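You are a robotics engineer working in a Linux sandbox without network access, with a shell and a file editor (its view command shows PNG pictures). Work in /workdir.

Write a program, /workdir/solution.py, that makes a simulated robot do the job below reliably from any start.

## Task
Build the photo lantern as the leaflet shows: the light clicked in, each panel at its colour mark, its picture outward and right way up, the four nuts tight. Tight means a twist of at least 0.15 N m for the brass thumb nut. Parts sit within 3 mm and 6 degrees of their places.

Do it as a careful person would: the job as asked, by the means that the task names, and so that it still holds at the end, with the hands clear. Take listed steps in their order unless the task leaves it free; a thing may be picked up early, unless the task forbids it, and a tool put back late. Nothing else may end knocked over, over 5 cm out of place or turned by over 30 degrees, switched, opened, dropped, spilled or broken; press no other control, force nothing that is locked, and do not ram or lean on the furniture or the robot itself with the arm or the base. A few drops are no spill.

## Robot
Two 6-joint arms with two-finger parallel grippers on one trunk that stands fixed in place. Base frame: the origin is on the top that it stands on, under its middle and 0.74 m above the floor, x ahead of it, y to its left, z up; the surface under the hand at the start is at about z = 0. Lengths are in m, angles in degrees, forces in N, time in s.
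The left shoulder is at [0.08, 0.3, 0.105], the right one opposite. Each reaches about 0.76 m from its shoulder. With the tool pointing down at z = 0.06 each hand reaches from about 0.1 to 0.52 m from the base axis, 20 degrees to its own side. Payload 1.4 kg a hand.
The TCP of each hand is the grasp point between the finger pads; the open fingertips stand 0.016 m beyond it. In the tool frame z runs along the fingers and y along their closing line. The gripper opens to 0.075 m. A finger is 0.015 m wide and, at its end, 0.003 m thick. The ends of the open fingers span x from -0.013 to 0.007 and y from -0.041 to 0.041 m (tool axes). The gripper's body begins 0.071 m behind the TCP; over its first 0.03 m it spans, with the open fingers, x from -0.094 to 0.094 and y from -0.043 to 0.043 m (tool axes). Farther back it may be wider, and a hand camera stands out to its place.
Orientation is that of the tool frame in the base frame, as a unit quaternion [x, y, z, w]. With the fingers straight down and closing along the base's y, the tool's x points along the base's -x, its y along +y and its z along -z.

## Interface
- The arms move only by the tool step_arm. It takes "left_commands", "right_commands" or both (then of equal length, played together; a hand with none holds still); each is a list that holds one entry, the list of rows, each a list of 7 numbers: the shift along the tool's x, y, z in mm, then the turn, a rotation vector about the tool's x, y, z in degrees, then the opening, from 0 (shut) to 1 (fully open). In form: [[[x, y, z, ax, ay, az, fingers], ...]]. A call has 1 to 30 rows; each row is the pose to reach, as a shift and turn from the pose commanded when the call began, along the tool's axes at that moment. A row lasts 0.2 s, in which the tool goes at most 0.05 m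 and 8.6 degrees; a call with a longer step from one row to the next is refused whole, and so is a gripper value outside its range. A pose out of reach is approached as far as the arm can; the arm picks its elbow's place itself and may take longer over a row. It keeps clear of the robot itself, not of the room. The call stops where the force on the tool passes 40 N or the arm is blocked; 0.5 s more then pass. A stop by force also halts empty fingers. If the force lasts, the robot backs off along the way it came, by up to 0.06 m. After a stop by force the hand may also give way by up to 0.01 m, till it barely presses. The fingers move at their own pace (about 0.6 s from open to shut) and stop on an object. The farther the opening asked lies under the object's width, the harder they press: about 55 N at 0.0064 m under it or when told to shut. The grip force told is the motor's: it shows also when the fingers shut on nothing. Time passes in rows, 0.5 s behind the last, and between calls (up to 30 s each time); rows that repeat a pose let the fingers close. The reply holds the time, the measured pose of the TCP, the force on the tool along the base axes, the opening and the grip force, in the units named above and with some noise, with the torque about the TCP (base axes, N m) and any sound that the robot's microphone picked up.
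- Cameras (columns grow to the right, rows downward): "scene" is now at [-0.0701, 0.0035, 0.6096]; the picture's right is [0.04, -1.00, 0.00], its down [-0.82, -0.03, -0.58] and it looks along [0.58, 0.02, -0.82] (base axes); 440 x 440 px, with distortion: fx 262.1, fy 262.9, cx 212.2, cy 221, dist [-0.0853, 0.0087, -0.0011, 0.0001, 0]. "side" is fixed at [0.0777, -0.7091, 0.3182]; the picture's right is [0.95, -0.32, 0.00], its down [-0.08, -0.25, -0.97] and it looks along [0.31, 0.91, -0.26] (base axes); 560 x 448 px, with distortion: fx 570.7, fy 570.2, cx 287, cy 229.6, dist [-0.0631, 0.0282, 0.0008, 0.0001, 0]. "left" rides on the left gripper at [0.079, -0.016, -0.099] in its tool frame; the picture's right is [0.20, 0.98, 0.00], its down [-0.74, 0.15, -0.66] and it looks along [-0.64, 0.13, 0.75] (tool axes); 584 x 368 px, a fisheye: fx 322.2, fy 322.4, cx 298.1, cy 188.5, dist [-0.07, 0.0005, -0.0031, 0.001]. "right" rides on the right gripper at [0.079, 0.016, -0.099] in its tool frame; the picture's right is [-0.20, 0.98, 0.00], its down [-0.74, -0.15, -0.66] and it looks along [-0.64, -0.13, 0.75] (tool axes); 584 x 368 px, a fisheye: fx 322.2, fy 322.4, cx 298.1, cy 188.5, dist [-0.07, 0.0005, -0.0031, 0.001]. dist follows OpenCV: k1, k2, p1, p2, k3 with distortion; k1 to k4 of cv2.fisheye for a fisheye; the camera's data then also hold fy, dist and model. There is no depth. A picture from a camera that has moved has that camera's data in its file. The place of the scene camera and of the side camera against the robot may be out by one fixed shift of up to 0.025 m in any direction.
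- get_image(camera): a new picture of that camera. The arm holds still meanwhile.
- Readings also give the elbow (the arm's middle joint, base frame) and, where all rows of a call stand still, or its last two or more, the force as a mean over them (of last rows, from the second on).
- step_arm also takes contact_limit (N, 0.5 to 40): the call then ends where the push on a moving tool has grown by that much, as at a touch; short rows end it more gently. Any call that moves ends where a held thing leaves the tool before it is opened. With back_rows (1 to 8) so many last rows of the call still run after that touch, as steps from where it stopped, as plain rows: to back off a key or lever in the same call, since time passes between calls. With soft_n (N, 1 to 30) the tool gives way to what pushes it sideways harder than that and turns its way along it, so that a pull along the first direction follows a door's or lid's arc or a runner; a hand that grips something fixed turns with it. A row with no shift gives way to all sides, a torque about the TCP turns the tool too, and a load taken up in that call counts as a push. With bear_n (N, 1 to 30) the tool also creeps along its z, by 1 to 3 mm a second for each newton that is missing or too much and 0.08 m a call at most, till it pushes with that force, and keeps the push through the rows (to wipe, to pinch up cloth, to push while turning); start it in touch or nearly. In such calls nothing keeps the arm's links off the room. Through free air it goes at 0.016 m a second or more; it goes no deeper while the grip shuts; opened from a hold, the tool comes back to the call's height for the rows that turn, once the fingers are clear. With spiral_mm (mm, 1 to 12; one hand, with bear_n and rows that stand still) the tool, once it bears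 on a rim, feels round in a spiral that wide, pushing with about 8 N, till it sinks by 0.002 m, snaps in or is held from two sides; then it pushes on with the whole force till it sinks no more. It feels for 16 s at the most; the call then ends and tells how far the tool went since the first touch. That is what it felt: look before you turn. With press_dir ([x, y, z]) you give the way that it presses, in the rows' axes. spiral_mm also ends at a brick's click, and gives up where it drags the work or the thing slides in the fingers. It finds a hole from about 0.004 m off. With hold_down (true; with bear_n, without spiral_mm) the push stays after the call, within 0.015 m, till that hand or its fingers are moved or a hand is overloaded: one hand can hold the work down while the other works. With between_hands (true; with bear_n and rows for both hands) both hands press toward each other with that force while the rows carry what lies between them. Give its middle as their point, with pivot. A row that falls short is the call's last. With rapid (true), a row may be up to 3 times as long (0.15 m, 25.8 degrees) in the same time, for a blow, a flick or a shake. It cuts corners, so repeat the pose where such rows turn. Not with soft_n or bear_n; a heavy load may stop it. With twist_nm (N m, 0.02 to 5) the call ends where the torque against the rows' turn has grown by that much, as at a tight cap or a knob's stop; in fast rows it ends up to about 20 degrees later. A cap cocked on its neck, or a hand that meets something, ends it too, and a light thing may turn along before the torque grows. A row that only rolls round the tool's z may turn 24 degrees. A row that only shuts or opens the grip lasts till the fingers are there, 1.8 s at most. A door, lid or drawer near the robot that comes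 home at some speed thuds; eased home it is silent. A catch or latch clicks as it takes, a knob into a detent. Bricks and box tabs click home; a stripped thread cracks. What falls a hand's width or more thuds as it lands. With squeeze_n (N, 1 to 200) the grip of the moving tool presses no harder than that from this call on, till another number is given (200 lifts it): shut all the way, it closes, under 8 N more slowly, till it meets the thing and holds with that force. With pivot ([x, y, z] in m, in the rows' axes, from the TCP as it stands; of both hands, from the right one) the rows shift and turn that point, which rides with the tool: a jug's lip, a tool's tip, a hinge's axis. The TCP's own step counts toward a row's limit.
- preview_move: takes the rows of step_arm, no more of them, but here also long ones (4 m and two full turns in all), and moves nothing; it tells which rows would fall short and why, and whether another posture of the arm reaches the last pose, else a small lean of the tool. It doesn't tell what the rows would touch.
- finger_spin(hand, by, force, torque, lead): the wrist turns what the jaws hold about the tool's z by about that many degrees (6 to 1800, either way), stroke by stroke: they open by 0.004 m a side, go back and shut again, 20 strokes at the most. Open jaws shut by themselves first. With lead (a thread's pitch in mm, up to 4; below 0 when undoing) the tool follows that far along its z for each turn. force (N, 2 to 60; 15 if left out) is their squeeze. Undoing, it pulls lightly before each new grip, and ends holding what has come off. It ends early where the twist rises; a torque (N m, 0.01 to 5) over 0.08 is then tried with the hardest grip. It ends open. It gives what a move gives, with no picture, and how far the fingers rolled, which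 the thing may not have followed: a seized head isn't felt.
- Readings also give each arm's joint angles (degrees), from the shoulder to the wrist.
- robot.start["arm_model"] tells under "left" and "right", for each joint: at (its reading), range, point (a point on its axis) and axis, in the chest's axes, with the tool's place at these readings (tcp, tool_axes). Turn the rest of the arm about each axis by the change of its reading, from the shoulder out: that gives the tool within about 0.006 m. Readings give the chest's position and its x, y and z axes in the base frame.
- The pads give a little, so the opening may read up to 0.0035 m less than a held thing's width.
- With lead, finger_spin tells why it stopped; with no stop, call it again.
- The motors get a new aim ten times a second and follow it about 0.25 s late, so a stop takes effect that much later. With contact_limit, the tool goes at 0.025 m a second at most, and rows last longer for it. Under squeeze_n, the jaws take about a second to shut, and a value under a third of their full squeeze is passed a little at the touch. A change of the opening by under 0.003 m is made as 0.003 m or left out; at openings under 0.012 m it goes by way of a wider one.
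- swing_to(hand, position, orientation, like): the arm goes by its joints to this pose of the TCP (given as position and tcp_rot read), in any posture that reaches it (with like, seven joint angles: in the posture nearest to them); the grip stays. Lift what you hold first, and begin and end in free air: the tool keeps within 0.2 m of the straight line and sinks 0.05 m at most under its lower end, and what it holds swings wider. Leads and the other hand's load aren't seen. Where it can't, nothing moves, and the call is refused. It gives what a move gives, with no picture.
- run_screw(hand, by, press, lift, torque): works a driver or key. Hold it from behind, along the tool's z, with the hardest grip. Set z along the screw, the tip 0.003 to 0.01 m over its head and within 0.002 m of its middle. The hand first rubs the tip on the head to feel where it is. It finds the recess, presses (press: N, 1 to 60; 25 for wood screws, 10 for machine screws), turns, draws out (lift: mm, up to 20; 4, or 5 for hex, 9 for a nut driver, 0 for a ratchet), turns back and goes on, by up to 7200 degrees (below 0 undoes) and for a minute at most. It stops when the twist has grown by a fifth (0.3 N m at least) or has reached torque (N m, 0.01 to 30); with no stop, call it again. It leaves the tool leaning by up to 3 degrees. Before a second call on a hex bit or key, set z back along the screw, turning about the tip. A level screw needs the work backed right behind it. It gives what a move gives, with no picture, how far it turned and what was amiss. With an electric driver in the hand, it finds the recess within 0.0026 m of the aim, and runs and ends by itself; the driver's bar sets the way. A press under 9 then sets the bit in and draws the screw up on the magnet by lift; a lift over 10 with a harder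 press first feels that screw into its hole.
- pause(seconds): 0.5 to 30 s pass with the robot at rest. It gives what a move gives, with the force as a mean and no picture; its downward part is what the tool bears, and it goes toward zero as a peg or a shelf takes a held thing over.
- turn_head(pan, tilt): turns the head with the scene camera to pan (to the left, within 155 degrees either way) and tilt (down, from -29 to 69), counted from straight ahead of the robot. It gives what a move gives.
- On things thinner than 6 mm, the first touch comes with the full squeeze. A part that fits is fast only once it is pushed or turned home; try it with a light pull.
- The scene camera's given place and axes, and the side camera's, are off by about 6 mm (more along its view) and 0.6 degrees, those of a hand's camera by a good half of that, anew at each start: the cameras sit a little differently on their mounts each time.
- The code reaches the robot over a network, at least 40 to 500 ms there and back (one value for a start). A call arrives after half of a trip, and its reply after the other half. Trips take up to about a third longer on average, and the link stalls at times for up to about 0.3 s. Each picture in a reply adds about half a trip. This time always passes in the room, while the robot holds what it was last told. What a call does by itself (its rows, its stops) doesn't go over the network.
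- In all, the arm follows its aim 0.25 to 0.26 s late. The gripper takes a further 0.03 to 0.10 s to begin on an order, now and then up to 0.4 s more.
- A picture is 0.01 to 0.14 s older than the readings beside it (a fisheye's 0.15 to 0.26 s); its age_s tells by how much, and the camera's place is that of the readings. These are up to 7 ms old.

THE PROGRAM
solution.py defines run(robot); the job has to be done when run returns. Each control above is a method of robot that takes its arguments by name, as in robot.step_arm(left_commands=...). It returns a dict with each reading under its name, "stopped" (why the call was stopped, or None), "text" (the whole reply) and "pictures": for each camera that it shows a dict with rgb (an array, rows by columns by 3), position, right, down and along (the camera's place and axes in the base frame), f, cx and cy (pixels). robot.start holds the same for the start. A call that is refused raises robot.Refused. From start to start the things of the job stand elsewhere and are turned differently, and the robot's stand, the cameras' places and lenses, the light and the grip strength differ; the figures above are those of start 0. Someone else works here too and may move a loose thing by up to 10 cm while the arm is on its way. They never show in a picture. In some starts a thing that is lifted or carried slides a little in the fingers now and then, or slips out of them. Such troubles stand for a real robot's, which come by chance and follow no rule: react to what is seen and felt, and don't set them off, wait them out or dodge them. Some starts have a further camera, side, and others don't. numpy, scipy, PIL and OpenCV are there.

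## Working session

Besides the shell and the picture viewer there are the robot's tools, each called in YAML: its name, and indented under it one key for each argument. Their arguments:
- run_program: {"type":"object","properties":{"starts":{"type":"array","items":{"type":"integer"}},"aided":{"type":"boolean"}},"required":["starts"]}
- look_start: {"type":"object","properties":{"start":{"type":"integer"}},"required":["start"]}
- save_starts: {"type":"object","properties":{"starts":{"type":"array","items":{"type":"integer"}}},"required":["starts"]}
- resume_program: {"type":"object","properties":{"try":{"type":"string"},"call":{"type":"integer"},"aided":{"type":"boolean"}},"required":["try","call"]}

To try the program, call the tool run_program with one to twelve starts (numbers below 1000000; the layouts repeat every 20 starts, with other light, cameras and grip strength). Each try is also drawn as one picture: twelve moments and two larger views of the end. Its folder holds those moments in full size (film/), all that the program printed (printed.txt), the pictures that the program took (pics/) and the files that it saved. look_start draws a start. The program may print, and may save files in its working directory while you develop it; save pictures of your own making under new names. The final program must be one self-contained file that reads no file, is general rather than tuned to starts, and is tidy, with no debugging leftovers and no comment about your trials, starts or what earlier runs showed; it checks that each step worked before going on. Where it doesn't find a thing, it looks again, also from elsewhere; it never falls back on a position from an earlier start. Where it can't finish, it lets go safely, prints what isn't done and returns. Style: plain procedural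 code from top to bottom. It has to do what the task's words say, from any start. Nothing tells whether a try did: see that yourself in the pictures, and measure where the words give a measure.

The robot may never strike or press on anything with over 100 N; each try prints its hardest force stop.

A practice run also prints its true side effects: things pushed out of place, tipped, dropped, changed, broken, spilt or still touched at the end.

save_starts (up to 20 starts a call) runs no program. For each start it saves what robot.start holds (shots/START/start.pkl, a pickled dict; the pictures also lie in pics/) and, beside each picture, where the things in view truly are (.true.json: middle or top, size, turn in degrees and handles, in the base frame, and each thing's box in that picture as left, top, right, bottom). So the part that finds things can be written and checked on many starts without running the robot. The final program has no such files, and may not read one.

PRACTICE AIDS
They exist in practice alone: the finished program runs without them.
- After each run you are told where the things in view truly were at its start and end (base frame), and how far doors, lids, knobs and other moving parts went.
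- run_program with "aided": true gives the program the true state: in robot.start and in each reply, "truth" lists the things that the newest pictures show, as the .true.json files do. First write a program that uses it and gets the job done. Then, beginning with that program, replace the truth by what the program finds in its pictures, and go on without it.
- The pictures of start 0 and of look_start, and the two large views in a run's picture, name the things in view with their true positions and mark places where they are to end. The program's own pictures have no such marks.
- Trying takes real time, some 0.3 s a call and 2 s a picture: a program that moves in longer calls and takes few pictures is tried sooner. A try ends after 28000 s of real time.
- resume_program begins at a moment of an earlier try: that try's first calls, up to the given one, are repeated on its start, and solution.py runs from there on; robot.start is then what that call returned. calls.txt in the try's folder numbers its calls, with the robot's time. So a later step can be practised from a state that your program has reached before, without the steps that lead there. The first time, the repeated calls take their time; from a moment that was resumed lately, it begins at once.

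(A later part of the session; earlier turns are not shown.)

```bash
cd /workdir; cat src/shapes.py src/arm.py src/est.py
```

```text
# ---------------------------------------------------------------- the kit and the gripper

# The kit's frame has its origin on the table under the middle of the base, and x toward the leaflet.
SIDES = {"green": 0, "blue": 90, "red": 180, "yellow": 270}
RODS = rect(0, 0, 45, 45)
PINS = rect(93, 185, 31, 35)
STANDS = rect(60.5, -206, 33, 54)
MAT_TOP, FLOOR, BASE_TOP, RING_TOP, ROD_TOP = 10.0, 22.0, 25.3, 29.25, 126.0
POST_HEIGHT, PANEL_HEIGHT, NUT_HEIGHT, ROOF_PLATE = 91.0, 87.7, 17.0, 5.0
# A finger from its tip back: z, x of its sloping edge, y of its pad and y of its back.
FINGER_PROFILE = np.array([(14.7, -5.5, -0.15, 2.8), (0.5, -18.7, 0, 5.3), (-12.5, -30.4, 0.75, 7.65),
                           (-29.5, -46.1, 1.85, 14.75), (-44.5, -60, 2.8, 21)])
FINGER_FRONT = 5.5


def board_shape():
    shape = new_shape()
    add_outline(shape, rect(22.2, 0, 132.7, 317.5), MAT_TOP, DARK, 15)
    add_outline(shape, rect(0, 0, 67.9, 67.9), 17.9, DARK, 7, FAR)
    add_outline(shape, rect(0, 0, 67.9, 67.9), MAT_TOP, DARK, 7, NEAR)
    add_block(shape, rect(0, 0, 67.9, 67.9), MAT_TOP, 17.9)
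    add_block(shape, rect(22, 0, 135, 320), 0, MAT_TOP - 0.3)
    for x, y in STANDS:
        add_block(shape, rect(x, y, 8, 30), MAT_TOP, 24)
    for x, y in PINS:
        add_block(shape, rect(x, y, 2, 2), MAT_TOP, 28)
    return shape


def room_shape(feet):
    """The table, the space that the leaflet takes behind the board, and the robot's own feet."""
    shape = new_shape()
    add_block(shape, rect(0, 0, 900, 900), -30, -0.5)
    add_solid(shape, [(x, y, z) for x, z in ((174, 0), (310, 300), (480, 0)) for y in (-300, 300)])
    for (x, y, _), height in zip(feet, (130, 130, 600)):
        add_block(shape, ring(x, y, 58, 8), 0, height)
    return shape


def base_shape():
    shape = new_shape()
    for colour, yaw in SIDES.items():
        add_outline(shape, rect(55.4, 0, 5.45, 23.9) @ turn(yaw)[:2, :2].T, 26.3, TINTS[colour])
    add_outline(shape, rect(0, 0, 59.55, 59.55), BASE_TOP, WARM, 7, FAR)
    add_block(shape, rect(0, 0, 59.55, 59.55), MAT_TOP, BASE_TOP - 0.5)
    add_circle(shape, 0, 0, RING_TOP, 26.15, COOL, 24, FAR)
    add_circle(shape, 0, 0, BASE_TOP, 26.15, COOL, 24, NEAR)
    add_circle(shape, 0, 0, RING_TOP, 22.2, WARM, 24, NEAR)
    add_circle(shape, 0, 0, BASE_TOP, 22.2, WARM, 24, FAR)
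    for x, y in RODS:
        add_barrel(shape, x, y, BASE_TOP, 112, 2, thin=True)
        add_barrel(shape, x, y, 112, ROD_TOP - 1, 2, thin=True)
    return shape


def light_shape():
    """Like every part, it has its origin in the middle of its foot."""
    shape = new_shape()
    add_circle(shape, 0, 0, 15.2, 21.95, ANY, 28)
    add_circle(shape, 0, 0, 0, 21.95, ANY, 28)
    add_barrel(shape, 0, 0, 0, 15.2, 21.95)
    add_circle(shape, 0, 0, 20.1, 17.5, ANY, 16, NEAR)
    add_block(shape, ring(0, 0, 17), 15.2, 19.3)
    shape["domes"].append((19.5, 17.2, 3.0))
    return shape


def post_shape():
    shape = new_shape()
    quarter = np.array([(10.05, 2.15), (10.05, 10.05), (2.15, 10.05), (2.15, 6.15), (-2.15, 6.15), (-2.15, 10.05)])
    for yaw in (0, 90, 180, 270):
        R = turn(yaw)
        corners = quarter @ R[:2, :2].T
        for k, (a, b) in enumerate(zip(corners, corners[1:])):
            inward = unit(np.array([a[1] - b[1], b[0] - a[0], 0]))
            add_line(shape, (*a, POST_HEIGHT), (*b, POST_HEIGHT), inward, ANY, 3)
            if k < 2:
                add_line(shape, (*a, 0), (*b, 0), (0, 0, 1), ANY, 3)
        add_line(shape, R @ (10.05, 10.05, 0), R @ (10.05, 10.05, POST_HEIGHT), R @ (-0.7, -0.7, 0), ANY, 7)
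        for y in (2.15, -2.15):
            add_line(shape, R @ (10.05, y, 0), R @ (10.05, y, POST_HEIGHT), R @ (0, -np.sign(y), 0), ANY, 9)
    add_circle(shape, 0, 0, POST_HEIGHT, 2.8, DARK, 8)
    add_block(shape, rect(0, 0, 10.05, 10.05), 0, POST_HEIGHT)
    return shape


def panel_shape():
    """Its picture faces along x."""
    shape = new_shape()
    add_box(shape, rect(0, 0, 1.45, 38.4), 0, PANEL_HEIGHT, ANY, 5)
    return shape


def roof_shape():
    shape = new_shape()
    add_box(shape, rect(0, 0, 59.7, 59.7), 0, ROOF_PLATE, ANY, 8)
    for x, y in RODS:
        add_circle(shape, x, y, ROOF_PLATE, 3.3, ANY, 10)
    add_outline(shape, rect(0, 0, 29, 29), ROOF_PLATE, ANY, 10)
    add_solid(shape, [(*c, ROOF_PLATE) for c in rect(0, 0, 28.5, 28.5)] + [(*c, 15) for c in rect(0, 0, 5, 5)])
    for z, r, side in ((36.1, 6.9, BOTH), (33.2, 9.95, BOTH), (23.3, 9.95, NEAR)):
        add_circle(shape, 0, 0, z, r, ANY, 12, side)
    add_barrel(shape, 0, 0, 23.3, 33.2, 9.95)
    add_block(shape, ring(0, 0, 6.5, 8), 15, 36)
    return shape


def nut_shape():
    shape = new_shape()
    for z, r in ((NUT_HEIGHT, 11.45), (7.1, 11.45), (0, 6.0)):
        add_circle(shape, 0, 0, z, r, ANY, 24 if r > 10 else 14)
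    for z in (0, NUT_HEIGHT):
        add_circle(shape, 0, 0, z, 2.7, DARK, 8)
    add_barrel(shape, 0, 0, 7.1, NUT_HEIGHT, 11.45)
    add_barrel(shape, 0, 0, 0, 7.1, 6.0)
    return shape


def open_fingers_shape(gap):
    """The silhouettes of both fingers, as a hand's own camera sees them when they are open."""
    shape = new_shape()
    for side in (1, -1):
        inner = [(x, side * (gap / 2 + pad), z) for z, x, pad, _ in FINGER_PROFILE[:4]]
        outer = [(FINGER_FRONT, side * (gap / 2 + back), z) for z, _, _, back in FINGER_PROFILE]
        for chain_of_points, way in ((inner, side), (outer, -side)):
            for a, b in zip(chain_of_points, chain_of_points[1:]):
                add_line(shape, a, b, (0, way, 0), ANY, 3.5)
        tip = (FINGER_FRONT, inner[0][1], inner[0][2])
        add_line(shape, tip, inner[0], (0, 0, -1), ANY, 3)
        add_line(shape, tip, outer[0], (0, 0, -1))
    return shape


def finger_shape(side):
    """In the tool's axes, with its pad at y = 0."""
    shape = new_shape()
    rows = [*FINGER_PROFILE, (-50, -94, 3, 24), (-62, -94, 3, 25)]
    for part in (rows[:3], rows[2:5], rows[4:]):
        add_solid(shape, [(x, side * y, z) for z, far, pad, back in part
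                          for x in (FINGER_FRONT, far) for y in (pad, back)])
    return shape


def wrist_shape():
    shape = new_shape()
    add_block(shape, rect(-44, 0, 50, 43), -87, -61)
    add_block(shape, ring(-44, 0, 32, 8), -200, -87)
    return shape


def camera_shape(y):
    shape = new_shape()
    add_solid(shape, [(x, y * k + dy, z) for x, k in ((-15, 0), (75, 1)) for dy in (-8, 8) for z in (-121, -108)])
    add_solid(shape, [(x, y + dy, z) for x, z in ((63, -113), (85, -93), (106, -113), (85, -134)) for dy in (-18, 18)])
    return shape


def joint_shape():
    """A ball that holds a joint's motor or a length of the forearm."""
    shape = new_shape()
    add_solid(shape, [(*c, z) for z, r in ((-48, 20), (-20, 50), (20, 50), (48, 20)) for c in ring(0, 0, r, 8)])
    shape["points"] = shape["points"][::6]
    return shape


# ---------------------------------------------------------------- the arms

HANDS = ("left", "right")
JOINTS = [0, 1, 3, 4, 5, 6]
# For each joint: its play and its lag from friction (degrees), the give of its link (degrees per N m)
# and the stiffness of its drive (N m per degree).
BACKLASH = np.array([0.13, 0.02, 0.01, 0.01, 0.06, 0.02])
FRICTION = np.array([0.2, 0.3, 0.2, 0.22, 0.22, 0.22])
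FLEX = np.array([0, 0.06, 0.14, 0.1, 0.54, 0.49])
STIFFNESS = np.array([1.3, 1.3, 1.3, 0.14, 0.14, 0.14])
OPEN = 75.0

arms = {}
link = {}


class Failed(Exception):
    """A step that could not be done."""


def other(hand):
    return "left" if hand == "right" else "right"


def read_pose(reply, hand):
    return pose(np.array(reply[hand + "_position"]) * 1000, Rotation.from_quat(reply[hand + "_tcp_rot"]).as_matrix())


def set_up_arms(robot):
    link["robot"] = robot
    link["heard"] = ""
    start = robot.start
    for hand in HANDS:
        model = start["arm_model"][hand]
        home = pose(read_pose(start, hand)[:3, 3], Rotation.from_matrix(np.array(model["tool_axes"]).T).as_matrix())
        at = np.array(model["at"])[JOINTS]
        arms[hand] = {
            "at": at, "home": home, "limits": np.array(model["range"])[JOINTS],
            "points": (np.array(model["point"])[JOINTS] - model["tcp"]) * 1000 + home[:3, 3],
            "axes": unit(np.array(model["axis"])[JOINTS]),
            "mount": inv(home) @ stated_pose(start["pictures"][hand]), "seen_from": home,
            "q": at.copy(), "aim": at.copy(), "goal": at.copy(), "slack": at.copy(), "sag": np.zeros(6),
            "jaws": OPEN, "gap": start[hand + "_opening"] * 1000}


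def chain(hand, q):
    """The tool's pose in the robot's frame at joint angles q, with the joints' points and axes."""
    arm = arms[hand]
    R, shift, points, axes = np.eye(3), np.zeros(3), [], []
    for point, axis, spin in zip(arm["points"], arm["axes"], arm["axes"] * np.radians(q - arm["at"])[:, None]):
        points.append(R @ point + shift)
        axes.append(R @ axis)
        R = R @ cv2.Rodrigues(spin)[0]
        shift = points[-1] - R @ point
    return pose(shift, R) @ arm["home"], np.array(points), np.array(axes)


def jacobian(hand, q, tip=(0, 0, 0)):
    """Shift of a point of the tool (mm) and its turn (degrees) for each degree of each joint."""
    T, points, axes = chain(hand, q)
    return np.vstack([np.radians(np.cross(axes, carry(T, tip) - points)).T, axes.T])


def difference(T, now):
    return np.r_[T[:3, 3] - now[:3, 3], rvec(T[:3, :3] @ now[:3, :3].T)]


def solve(hand, forward, T, q):
    """Joint angles near q at which forward(q) is T, and their margin to the joints' ends."""
    q = np.array(q, float)
    weight = np.array([1, 1, 1, 3, 3, 3])
    for _ in range(25):
        miss = difference(T, forward(q)) * weight
        if np.abs(miss).max() < 0.01:
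            limits = arms[hand]["limits"]
            return q, np.minimum(q - limits[:, 0], limits[:, 1] - q).min()
        J = jacobian(hand, q) * weight[:, None]
        step = np.linalg.solve(J.T @ J + 1e-3 * np.eye(6), J.T @ miss)
        q += step * min(1, 25 / np.abs(step).max())
    return q, -180.0


def note_joints(hand, q):
    """Takes in joint readings; behind each, the link stays put until its play is used up."""
    arms[hand]["q"] = q
    arms[hand]["slack"] = np.clip(arms[hand]["slack"], q - BACKLASH, q + BACKLASH)


def note_reply(reply):
    """Blends the rounded readings of the tool's pose and of the joints."""
    weight = np.array([14, 14, 14, 28, 28, 28])
    for hand in HANDS:
        q = np.array(reply[hand + "_joint angles"])[JOINTS]
        J = jacobian(hand, q) * weight[:, None]
        miss = difference(read_pose(reply, hand), chain(hand, q)[0]) * weight
        note_joints(hand, q + np.linalg.solve(J.T @ J + 25 ** 2 * np.eye(6), J.T @ miss))
        arms[hand]["gap"] = reply[hand + "_opening"] * 1000
        arms[hand]["force"] = np.array(reply[hand + "_contact_force"])
        arms[hand]["torque"] = np.array(reply[hand + "_ft_torque"])
    link["heard"] += reply["text"]
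    return reply


def play(hand, aims, jaws=None, **options):
    """Sends joint aims as rows, with one opening (mm) or one for each row; tells why it stopped, if so."""
    arm = arms[hand]
    jaws = np.broadcast_to(arm["jaws"] if jaws is None else jaws, len(aims))
    for first in range(0, len(aims), 30):
        part = aims[first:first + 30]
        back = inv(chain(hand, arm["aim"])[0])
        rows = [[*map(float, six(back @ chain(hand, q)[0])), float(np.clip(gap / OPEN, 0, 1))]
                for q, gap in zip(part, jaws[first:])]
        reply = link["robot"].step_arm(**{hand + "_commands": [rows]}, **options)
        held_back = arm["aim"] - arm["q"]
        held_back -= np.clip(held_back, -3 * FRICTION, 3 * FRICTION)
        for q in part[:-1]:
            note_joints(hand, np.clip(arm["q"], q - held_back - FRICTION, q - held_back + FRICTION))
        note_reply(reply)
        arm["aim"], arm["jaws"] = np.array(part[-1]), jaws[first + len(part) - 1]
        log_reply(hand, reply)  #DBG
        if reply["stopped"] or "out of reach" in reply["text"]:
            arm["aim"], arm["goal"] = arm["q"].copy(), arm["q"].copy()
            return reply["stopped"] or "out of reach"
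    return None


def in_rows(hand, start, aims, shift=40.0, spin=7.5):
    """The aims, with others put between them wherever a step is too long for one row."""
    rows, before = [], chain(hand, start)[0]
    for q in aims:
        after = chain(hand, q)[0]
        step = difference(after, before)
        n = int(max(np.linalg.norm(step[:3]) / shift, np.linalg.norm(step[3:]) / spin)) + 1
        rows += list(np.linspace(start, q, n + 1)[1:])
        start, before = q, after
    return rows


def follow(hand, path, jaws=None, **options):
    """Takes the joints along a path, leading each by what friction and load hold it back."""
    arm = arms[hand]
    last = arm["goal"]
    lead = np.clip(arm["aim"] - last - arm["sag"], -FRICTION, FRICTION)
    aims = []
    for q in path:
        lead = np.clip(lead + 2 * (q - last), -FRICTION, FRICTION)
        aims.append(np.clip(q + lead + arm["sag"], arm["limits"][:, 0] + 0.3, arm["limits"][:, 1] - 0.3))
        last = q
    arm["goal"] = np.array(path[-1])
    return play(hand, in_rows(hand, arm["aim"], aims), jaws, **options)


def learn_sag(hand):
    """After a move through free air: what the joints still lack is put down to the load."""
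    arm = arms[hand]
    arm["sag"] += 0.6 * np.clip(arm["goal"] - arm["q"], -1, 1)


def set_jaws(hand, gap, **options):
    play(hand, [arms[hand]["aim"]] * 3, gap, **options)


# ---------------------------------------------------------------- what is known of arms and things

# One Gaussian holds the kit's place, each arm's errors and every part's pose, six numbers to a block.
belief = {"x": np.zeros(0), "P": np.zeros((0, 0)), "blocks": {}}
things = {}
FINGERS, WRIST, JOINT = {1: finger_shape(1), -1: finger_shape(-1)}, wrist_shape(), joint_shape()
CAMERAS = {"left": camera_shape(-17), "right": camera_shape(17)}
DRIFT = np.array([0.4, 0.4, 0.4, 0.12, 0.12, 0.12])


def reset_block(name, sigma):
    """Gives a block (a new one if need be) the value zero and this spread or covariance."""
    if name not in belief["blocks"]:
        n = len(belief["x"])
        belief["blocks"][name] = slice(n, n + 6)
        belief["x"] = np.pad(belief["x"], (0, 6))
        belief["P"] = np.pad(belief["P"], (0, 6))
    block = belief["blocks"][name]
    belief["x"][block] = 0
    belief["P"][block, :] = 0
    belief["P"][:, block] = 0
    loosen(name, sigma)


def loosen(name, sigma):
    block = belief["blocks"][name]
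    belief["P"][block, block] += np.diag(np.square(sigma)) if np.ndim(sigma) == 1 else sigma


def value(name, x=None):
    return (belief["x"] if x is None else x)[belief["blocks"][name]]


def spread(name):
    return np.sqrt(np.diag(belief["P"])[belief["blocks"][name]])


def set_up_belief(kit):
    link["kit"] = kit
    reset_block("kit", (15, 15, 0.5, 0.1, 0.1, 2))
    for hand in HANDS:
        reset_block(hand + " mount", (4, 3, 5, 0.3, 0.3, 0.3))
        reset_block(hand + " joints", (0.7, 0.7, 0.7, 3.5, 3, 3))
        reset_block(hand + " foot", (3, 3, 3, 0.4, 0.8, 0.4))
        reset_block(hand + " drift", DRIFT)


def from_robot(x=None):
    """The robot's frame, seen from the kit's."""
    return inv(link["kit"] @ nudge(value("kit", x)))


def tool_at(hand, q, x=None):
    """Where the tool truly is, in the kit's frame, when the joints read q."""
    arm = arms[hand]
    T, points, axes = chain(hand, q)
    centres = np.array([(points[1] + points[2]) / 2, (points[2] + points[3]) / 2, points[4], carry(T, (0, 0, -100))])
    weights = np.array([1.2, 1.0, 0.6, 0.8]) * 9.81e-3
    load = np.zeros(6)
    for j in range(1, 6):
        lever = weights[min(j - 1, 3):] @ (centres[min(j - 1, 3):] - points[j])
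        load[j] = axes[j, 1] * lever[0] - axes[j, 0] * lever[1]
    offsets = value(hand + " joints", x)
    true = chain(hand, q + offsets + arm["slack"] - arm["q"] + FLEX * load)[0]
    true[:3, 3] += arm["home"][:3, 3] - chain(hand, arm["at"] + offsets)[0][:3, 3]
    return nudge(value(hand + " foot", x)) @ from_robot(x) @ true @ nudge(value(hand + " drift", x))


def tool(hand, x=None):
    return tool_at(hand, arms[hand]["q"], x)


def mount_of(hand, x=None):
    mount, error = arms[hand]["mount"], value(hand + " mount", x)
    return pose(mount[:3, 3] + error[:3], rot(error[3:]) @ mount[:3, :3])


def put(name, T, sigma, hand=None, shape=None, middle=None):
    """Sets a thing's pose: in the kit's frame, or in the frame of the tool that holds it."""
    thing = things.setdefault(name, {"middle": np.zeros(3)})
    thing.update(pose=T, hand=hand)
    if shape is not None:
        thing["shape"] = shape
    if middle is not None:
        thing["middle"] = np.array(middle, float)
    reset_block(name, sigma)


def in_holder(name, x=None):
    thing = things[name]
    return thing["pose"] @ pose(thing["middle"]) @ nudge(value(name, x)) @ pose(-thing["middle"])


def place_of(name, x=None):
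    hand = things[name]["hand"]
    return tool(hand, x) @ in_holder(name, x) if hand else in_holder(name, x)


def in_camera(hand, name, x=None):
    if things[name]["hand"] == hand:
        return inv(mount_of(hand, x)) @ in_holder(name, x)
    return inv(tool(hand, x) @ mount_of(hand, x)) @ place_of(name, x)


def arm_parts(hand, q, gap):
    """The shapes and poses of an arm's fingers, wrist, camera, last joints and forearm."""
    T = tool_at(hand, q)
    joints = carry(from_robot(), chain(hand, q)[1])
    balls = [joints[4], joints[3], (2 * joints[3] + joints[2]) / 3, (joints[3] + 2 * joints[2]) / 3]
    parts = [(CAMERAS[hand], T), (WRIST, T)] + [(FINGERS[s], T @ pose((0, s * gap / 2, 0))) for s in (1, -1)]
    return parts + [(JOINT, pose(ball)) for ball in balls]


def blockers_for(hand, q=None):
    """Everything that can stand in the way of a hand's camera, by name, posed in that camera."""
    q = arms[hand]["q"] if q is None else q
    T = tool_at(hand, q)
    parts = arm_parts(hand, q, arms[hand]["gap"])[1:4]
    parts += arm_parts(other(hand), arms[other(hand)]["q"], arms[other(hand)]["gap"])
    parts = dict(enumerate(parts))
    for name, thing in things.items():
        parts[name] = (thing["shape"], T @ in_holder(name) if thing["hand"] == hand else place_of(name))
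    back = inv(T @ mount_of(hand))
    return {name: (shape, back @ T) for name, (shape, T) in parts.items()}


def all_but(parts, *names):
    return [part for name, part in parts.items() if name not in names]


def look(hand):
    """A picture of a hand's camera; the unmodelled part of the arm's error fades with the way gone."""
    pic = dict(link["robot"].get_image(camera=hand)["pictures"][hand], hand=hand)
    arm = arms[hand]
    now = stated_pose(pic) @ inv(arm["mount"])
    note_joints(hand, solve(hand, lambda q: chain(hand, q)[0], now, arm["q"])[0])
    gone = difference(now, arm["seen_from"])
    arm["seen_from"] = now
    keep = np.exp(-0.05 - np.linalg.norm(gone[:3]) / 150 - np.linalg.norm(gone[3:]) / 50)
    block = belief["blocks"][hand + " drift"]
    belief["x"][block] *= keep
    belief["P"][block, :] *= keep
    belief["P"][:, block] *= keep
    loosen(hand + " drift", DRIFT * np.sqrt(1 - keep ** 2))
    log_pic(pic)  #DBG
    return pic


def linearise(measure, names):
    """The slope of measure(x) over the named blocks."""
    x = belief["x"]
    first = measure(x)
    H = np.zeros((len(first), len(x)))
    for name in names:
        for k in range(len(x))[belief["blocks"][name]]:
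            moved = x.copy()
            moved[k] += 0.01
            H[:, k] = (measure(moved) - first) / 0.01
    return H


def condition(H, S, change, after):
    """Takes in that a measure with slope H and covariance S is now known to differ by change, within after."""
    gain = belief["P"] @ H.T @ np.linalg.inv(S)
    belief["x"] = belief["x"] + gain @ change
    P = belief["P"] - gain @ (S - after) @ gain.T
    belief["P"] = (P + P.T) / 2


def blocks_between(hand, name):
    names = [hand + " mount", name]
    holder = things[name]["hand"]
    if holder != hand:
        names += ["kit"] + [h + part for h in (hand, holder) if h for part in (" joints", " foot", " drift")]
    return names


def sight(pic, name, least=0.5, fewest=12):
    """Fits a thing to a hand's picture and, where enough of its edges are found, takes that in.

    Returns the share of its edges found, 0 if it isn't there, and None if it is out of view."""
    hand, thing = pic["hand"], things[name]
    middle = pose(thing["middle"])
    T = in_camera(hand, name) @ middle
    blockers = all_but(blockers_for(hand), name)
    if len(visible_pieces(pic, thing["shape"], T @ inv(middle), blockers)) < fewest * 1.5:
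        return None
    H = linearise(lambda x: six(inv(T) @ in_camera(hand, name, x) @ middle), blocks_between(hand, name))
    S = H @ belief["P"] @ H.T + np.diag([0.1, 0.1, 0.1, 0.08, 0.08, 0.08]) ** 2
    L = np.linalg.cholesky(S)
    view = (pic, thing["shape"], lambda z: T @ nudge(L @ z) @ inv(middle), blockers)
    z, cov, share, count = fit([view], np.ones(6), wide=True)
    good = share >= least and count >= fewest and z @ z < 45
    log_sight(pic, name, view, z, L, share, count, good)  #DBG
    if not good:
        return 0.0
    condition(H, S, L @ z, L @ cov @ L.T)
    return share


def observe(hand, *names):
    """Takes a picture, finds the camera's place from the base and the board, and then sights the named things."""
    pic = look(hand)
    for name in ("base", "board"):
        sight(pic, name)
    return [sight(pic, name) for name in names]
```

```bash
cd /workdir; cat src/plan.py src/find.py
```

```text
# ---------------------------------------------------------------- reach, clearance and routes

def facing(yaw, lean=0.0, spin=0.0):
    """Fingers leaning from straight down toward the bearing yaw, then turned by spin about themselves."""
    return turn(yaw) @ rot((0, -lean, 0)) @ turn(spin) @ rot((0, 180, 0))


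def lifted(T, height):
    return pose((0, 0, height)) @ T


def foot_of(hand):
    return carry(from_robot(), arms[hand]["points"][0])


def bearing(hand, point):
    """Bearing of a point of the kit's frame from an arm's foot."""
    way = np.array(point[:2]) - foot_of(hand)[:2]
    return np.degrees(np.arctan2(way[1], way[0]))


def reach(hand, T, near=None):
    """Joint readings that put the tool at T, and their margin to the joints' ends."""
    plain = inv(from_robot()) @ T
    if near is None:
        way = carry(plain, (-44, 0, -170)) - arms[hand]["points"][0]
        ahead = np.degrees(np.arctan2(way[1], way[0]))
        spin = wrap(np.degrees(np.arctan2(-plain[0, 1], plain[1, 1])) - ahead)
        near, margin = solve(hand, lambda q: chain(hand, q)[0], plain, (-ahead, 15, 85, 60, 90, spin))
        if margin < -12:
            return near, margin
    return solve(hand, lambda q: tool_at(hand, q), T, near)


def need(hand, T, near=None):
    q, margin = reach(hand, T, arms[hand]["goal"] if near is None else near)
    if margin < 0:
        raise Failed("a pose is out of the %s arm's reach" % hand)
    return q


def obstacles(hand, but=()):
    """All that an arm can run into, by name: the things that it doesn't hold, and the other arm."""
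    parts = {name: (thing["shape"], place_of(name)) for name, thing in things.items()
             if thing["hand"] != hand and name not in but}
    parts.update(enumerate(arm_parts(other(hand), arms[other(hand)]["q"], arms[other(hand)]["jaws"])))
    return parts


def distance(points, shape):
    return min((points @ planes[:, :3].T + planes[:, 3]).max(1).min() for planes in shape["solids"])


def clearance(hand, q, gap, around, close=(), load=True):
    """How far the arm and its load stay from the obstacles, up to 30 mm; those it works on count as 7 mm farther."""
    moving = arm_parts(hand, q, gap)
    moving += [(thing["shape"], moving[0][1] @ in_holder(name))
               for name, thing in things.items() if load and thing["hand"] == hand]
    centres = np.array([carry(T, shape["centre"]) for shape, T in moving])
    radii = np.array([shape["radius"] for shape, _ in moving])
    least = 30.0
    for name, (shape, T) in around.items():
        back = inv(T)
        extra = 7 if name in close else -12 if isinstance(name, int) else 0
        local = carry(back, centres)
        bounds = np.min([(local @ planes[:, :3].T + planes[:, 3]).max(1) for planes in shape["solids"]], 0) - radii
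        for k in np.nonzero(bounds + extra < least)[0]:
            part, between = moving[k][0], back @ moving[k][1]
            least = min(least, extra + distance(carry(between, part["points"]), shape),
                        extra + distance(carry(inv(between), shape["points"]), part))
    return least


def joint_path(hand, q0, q1):
    ends = difference(chain(hand, q1)[0], chain(hand, q0)[0])
    n = int(max(np.linalg.norm(ends[:3]) / 26, np.linalg.norm(ends[3:]) / 6.5, np.abs(q1 - q0).max() / 6)) + 1
    return list(np.linspace(q0, q1, n + 1)[1:])


def straight_path(hand, T, step=12.0, start=None):
    q = arms[hand]["goal"] if start is None else start
    T0 = tool_at(hand, q)
    way = difference(T, T0)
    n = int(max(np.linalg.norm(way[:3]) / step, np.linalg.norm(way[3:]) / 6)) + 1
    path = []
    for k in range(1, n + 1):
        q = need(hand, pose(T0[:3, 3] + way[:3] * k / n, rot(way[3:] * k / n) @ T0[:3, :3]), q)
        path.append(q)
    return path


def glide(hand, T, step=12.0, jaws=None, **options):
    """To T in a straight line, by so many mm a row."""
    return follow(hand, straight_path(hand, T, step), jaws, **options)


def rest_joints(hand):
    foot = foot_of(hand)
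    return reach(hand, pose((foot[0] + 235, foot[1], 250), facing(0, 28)))[0]


def raised(hand, q):
    """Postures above q and back toward the arm's foot, leaning as far forward as the wrist needs for their height."""
    T = tool_at(hand, q)
    ahead = turn(bearing(hand, T[:3, 3]))
    found = []
    for back, height in ((0, 30), (0, 75), (0, 130), (50, 40), (90, 110)):
        for lean in (0, 10, 22, 36):
            R = ahead @ rot((0, -lean, 0)) @ ahead.T @ T[:3, :3]
            above, margin = reach(hand, pose(T[:3, 3] + ahead @ (-back, 0, height), R), q)
            if margin > 1:
                found.append(above)
                break
    return found


def route(hand, goal, gap):
    """The shortest way to the joint angles goal, by a few postures between, that keeps clear of everything."""
    around = obstacles(hand)
    starts, ends = [arms[hand]["goal"], *raised(hand, arms[hand]["goal"])], [goal, *raised(hand, goal)]
    nodes = starts + ends + [rest_joints(hand)]
    last, rest = len(starts), len(nodes) - 1
    limits = [(tool_at(hand, q)[:3, 3], clearance(hand, q, gap, around) - 1.5) for q in (starts[0], goal)]
    slack = {}

    def slack_of(a, b):
        if (a, b) not in slack:
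            slack[a, b] = 0.0
            n = 2 * len(joint_path(hand, nodes[a], nodes[b]))
            for q in np.linspace(nodes[a], nodes[b], n + 1)[1:]:
                point = tool_at(hand, q)[:3, 3]
                wanted = min(18, *(room + 0.12 * np.linalg.norm(point - end) for end, room in limits))
                slack[a, b] = min(slack[a, b], clearance(hand, q, gap, around) - wanted)
                if slack[a, b] < -8:
                    break
        return slack[a, b]

    ways = [list(dict.fromkeys([0, a, *middle, b, last])) for a in range(last) for b in range(last, rest)
            for middle in ((), (rest,))]
    ways.sort(key=lambda way: sum(np.linalg.norm(nodes[a] - nodes[b]) + 4 for a, b in zip(way, way[1:])))
    for least in (0, -3, -6):
        for way in ways:
            if all(slack_of(a, b) >= least for a, b in zip(way, way[1:])):
                log("   route", hand, way, least)  #DBG
                return [q for a, b in zip(way, way[1:]) for q in joint_path(hand, nodes[a], nodes[b]) + [nodes[b]]]
    raise Failed("the %s arm found no free way" % hand)


def travel(hand, goal, jaws=None):
    """Through free air to a pose or to joint angles."""
    if np.ndim(goal) == 2:
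        goal = need(hand, goal, reach(hand, goal)[0])
    gap = max(arms[hand]["gap"], arms[hand]["jaws"] if jaws is None else jaws)
    stopped = follow(hand, route(hand, goal, gap), jaws)
    if not stopped:
        learn_sag(hand)
    return stopped


def rest(hand):
    if np.abs(arms[hand]["goal"] - rest_joints(hand)).max() > 3:
        travel(hand, rest_joints(hand))


def view_pose(hand, target, R, distance, below=14.0):
    """Tool pose with the axes R whose camera sees target at this distance, so many degrees clear of its axis."""
    way = rot((below, 0, 0)) @ (0, 0, 1)
    return pose(np.array(target, float) - R @ carry(mount_of(hand), way * distance), R)


def go_and_watch(hand, target, names, distances=(170, 205, 240, 280, 330), avoid=None):
    """Takes an empty hand to where its camera sees most of the named things near the point target."""
    pic = link["robot"].start["pictures"][hand]
    arms[hand]["gap"] = OPEN
    around = obstacles(hand)
    views = []
    for yaw in bearing(hand, target) + np.array([0, 30, -30, 60, -60]):
        for lean in (14, 28, 42, 55, 66):
            for distance in distances:
                T = view_pose(hand, target, facing(yaw, lean), distance, 12)
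                q, margin = reach(hand, T)
                if margin < 2 or clearance(hand, q, OPEN, around) < 16:
                    continue
                parts = blockers_for(hand, q)
                score = (150 / distance) ** 2
                for name in names:
                    shape, place = parts[name]
                    points = carry(place, visible_pieces(pic, shape, place, all_but(parts, name))[:, :3])
                    off = np.linalg.norm(carry(T @ mount_of(hand), points) - target, axis=1)
                    score *= (0.5 + (1 / (1 + (off / 40) ** 2)).sum()) ** (1.5 / len(names))
                if avoid is not None:
                    score *= 1.02 - abs(unit(carry(T, mount_of(hand)[:3, 3]) - target) @ unit(avoid - target)) ** 4
                views.append((-score, yaw, lean, distance, q))
                break
    for view in sorted(views, key=lambda view: view[0])[:5]:
        log("   watch", hand, names, np.array(view[:4]))  #DBG
        try:
            travel(hand, view[-1], OPEN)
            return True
        except Failed:
            continue
    return False
# ---------------------------------------------------------------- finding the kit

def colour_masks(pic):
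    """Where a picture shows each of the four colours of the marks and panels."""
    hue, saturation, light = cv2.split(cv2.cvtColor(pic["rgb"], cv2.COLOR_RGB2HSV).astype(int))
    masks = {"green": (hue > 38) & (hue < 88) & (saturation > 70),
             "blue": (hue > 98) & (hue < 130) & (saturation > 70),
             "red": ((hue < 6) | (hue > 170)) & (saturation > 140),
             "yellow": (hue > 18) & (hue < 33) & (saturation > 165)}
    return {colour: (mask & (light > 25)).astype(np.float32) for colour, mask in masks.items()}


def mark_score(masks, pixels_of):
    """How well the four colour marks match, where pixels_of gives the pixels of a point of the base."""
    total = 0
    for colour, yaw in SIDES.items():
        mask = cv2.GaussianBlur(masks[colour], (0, 0), 1.2)
        on = sum(sample(mask, pixels_of(turn(yaw) @ (55.4, y, 26))) for y in np.linspace(-18, 18, 5)) / 5
        off = sum(sample(mask, pixels_of(turn(yaw) @ (x, y, 26))) for x in (36, 76) for y in (-10, 10)) / 4
        total = total + np.sqrt(np.maximum(on - off, 0))
    return total


def kit_in_scene(pic):
    """The base's pose in the robot's frame, roughly, from the head's camera; None if it isn't seen."""
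    back, masks = inv(stated_pose(pic)), colour_masks(pic)
    grid = np.stack([*np.meshgrid(np.arange(120, 560, 4.0), np.arange(-300, 300, 4.0))], -1)
    grid = np.dstack([grid, 0 * grid[..., 0]])
    best = (1.6, None)
    for yaw in range(-42, 43, 6):
        score = mark_score(masks, lambda p: project(pic, carry(back, grid + turn(yaw) @ p)))
        if score.max() > best[0]:
            best = (score.max(), pose(grid.reshape(-1, 3)[score.argmax()], turn(yaw)))
    log("kit in scene", best[0], None if best[1] is None else six(best[1]))  #DBG
    return best[1]


def spot_base(pic):
    """Takes in where the colour marks lie in a hand's picture, however far from where they were expected."""
    hand = pic["hand"]
    shifts = np.stack(np.meshgrid(np.arange(-110, 111, 2.0), np.arange(-110, 111, 2.0)), -1)
    T = in_camera(hand, "base")
    score = mark_score(colour_masks(pic), lambda p: project(pic, carry(T, p)) + shifts)
    log("spot", hand, score.max(), shifts.reshape(-1, 2)[score.argmax()])  #DBG
    if score.max() < 1.8:
        return False
    found = project(pic, carry(T, (0, 0, 26))) + shifts.reshape(-1, 2)[score.argmax()]
    for noise in (20.0, 5.0):
        def pixel(x):
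            return project(pic, carry(in_camera(hand, "base", x), (0, 0, 26)))
        H = linearise(pixel, blocks_between(hand, "base"))
        condition(H, H @ belief["P"] @ H.T + noise ** 2 * np.eye(2), found - pixel(belief["x"]), np.zeros((2, 2)))
    return True


def sight_fingers(pic):
    """Learns from the open fingers in its picture how a hand's camera sits on its mount."""
    hand = pic["hand"]
    put("fingers", pose(), (0.5, 0.2, 0.5, 0.1, 0.1, 0.1), hand, open_fingers_shape(arms[hand]["gap"]))
    shape = things["fingers"]["shape"]
    T = in_camera(hand, "fingers")
    H = linearise(lambda x: six(inv(T) @ in_camera(hand, "fingers", x)), [hand + " mount", "fingers"])
    del things["fingers"]
    S = H @ belief["P"] @ H.T
    L = np.linalg.cholesky(S)
    z, cov, share, count = fit([(pic, shape, lambda z: T @ nudge(L @ z), [])], np.ones(6), reaches=(6, 4, 2), wide=True)
    log("   fingers", hand, share, count, L @ z)  #DBG
    if share > 0.75:
        condition(H, S, L @ z, L @ cov @ L.T)
    return share > 0.75


def calibrate(hand):
    """Learns an arm's errors from several views of the base."""
    side = 1 if hand == "left" else -1
    ahead = bearing(hand, (0, 0))
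    good, mounted = 0, sight_fingers(dict(link["robot"].start["pictures"][hand], hand=hand))
    for yaw, lean, spin, distance in ((0, 20, 0, 300), (10, 30, -45, 290), (-10, 30, 50, 290), (5, 14, 0, 250)):
        T = view_pose(hand, (0, 0, 26), facing(ahead + yaw * side, lean, spin * side), distance, 20)
        T[2, 3] = max(T[2, 3], 185)
        q, margin = reach(hand, T)
        if margin < 1:
            continue
        travel(hand, q)
        pic = look(hand)
        mounted = mounted or sight_fingers(pic)
        if good or spot_base(pic):
            good += bool(sight(pic, "base"))
            sight(pic, "board")
    log("calibrated", hand, good, *[value(hand + k) for k in (" mount", " joints", " foot")], value("kit"))  #DBG
    if good < 2:
        raise Failed("the base wasn't found with the %s hand's camera" % hand)


def find_kit(robot):
    set_up_arms(robot)
    kit = kit_in_scene(robot.start["pictures"]["scene"])
    set_up_belief(kit)
    put("base", pose(), np.full(6, 0.01), shape=base_shape(), middle=(0, 0, 50))
    put("board", pose(), (0.3, 0.3, 0.1, 0.03, 0.03, 0.1), shape=board_shape())
    put("room", pose(), np.zeros(6), shape=room_shape([foot_of("left"), foot_of("right"), from_robot()[:3, 3]]))
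    for k, pin in enumerate(PINS):
        put("post %d" % k, pose((*pin, MAT_TOP)), (0.8, 0.8, 0.2, 0.4, 0.4, 2), shape=post_shape(), middle=(0, 0, 45))
    for k, stand in enumerate(STANDS):
        put("panel %d" % k, pose((*stand, MAT_TOP), turn(180)), (1.2, 2, 0.2, 0.2, 2, 1), shape=panel_shape(),
            middle=(0, 0, 10))
    for hand in HANDS:
        now = tool(hand)
        glide(hand, pose(now[:3, 3] + (-6, 0, 45), rot((0, -12, 0)) @ now[:3, :3]), 20)
        follow(hand, joint_path(hand, arms[hand]["goal"], rest_joints(hand)))
    for hand in HANDS:
        calibrate(hand)
        rest(hand)
    put("room", pose(), np.zeros(6), shape=room_shape([foot_of("left"), foot_of("right"), from_robot()[:3, 3]]))
```

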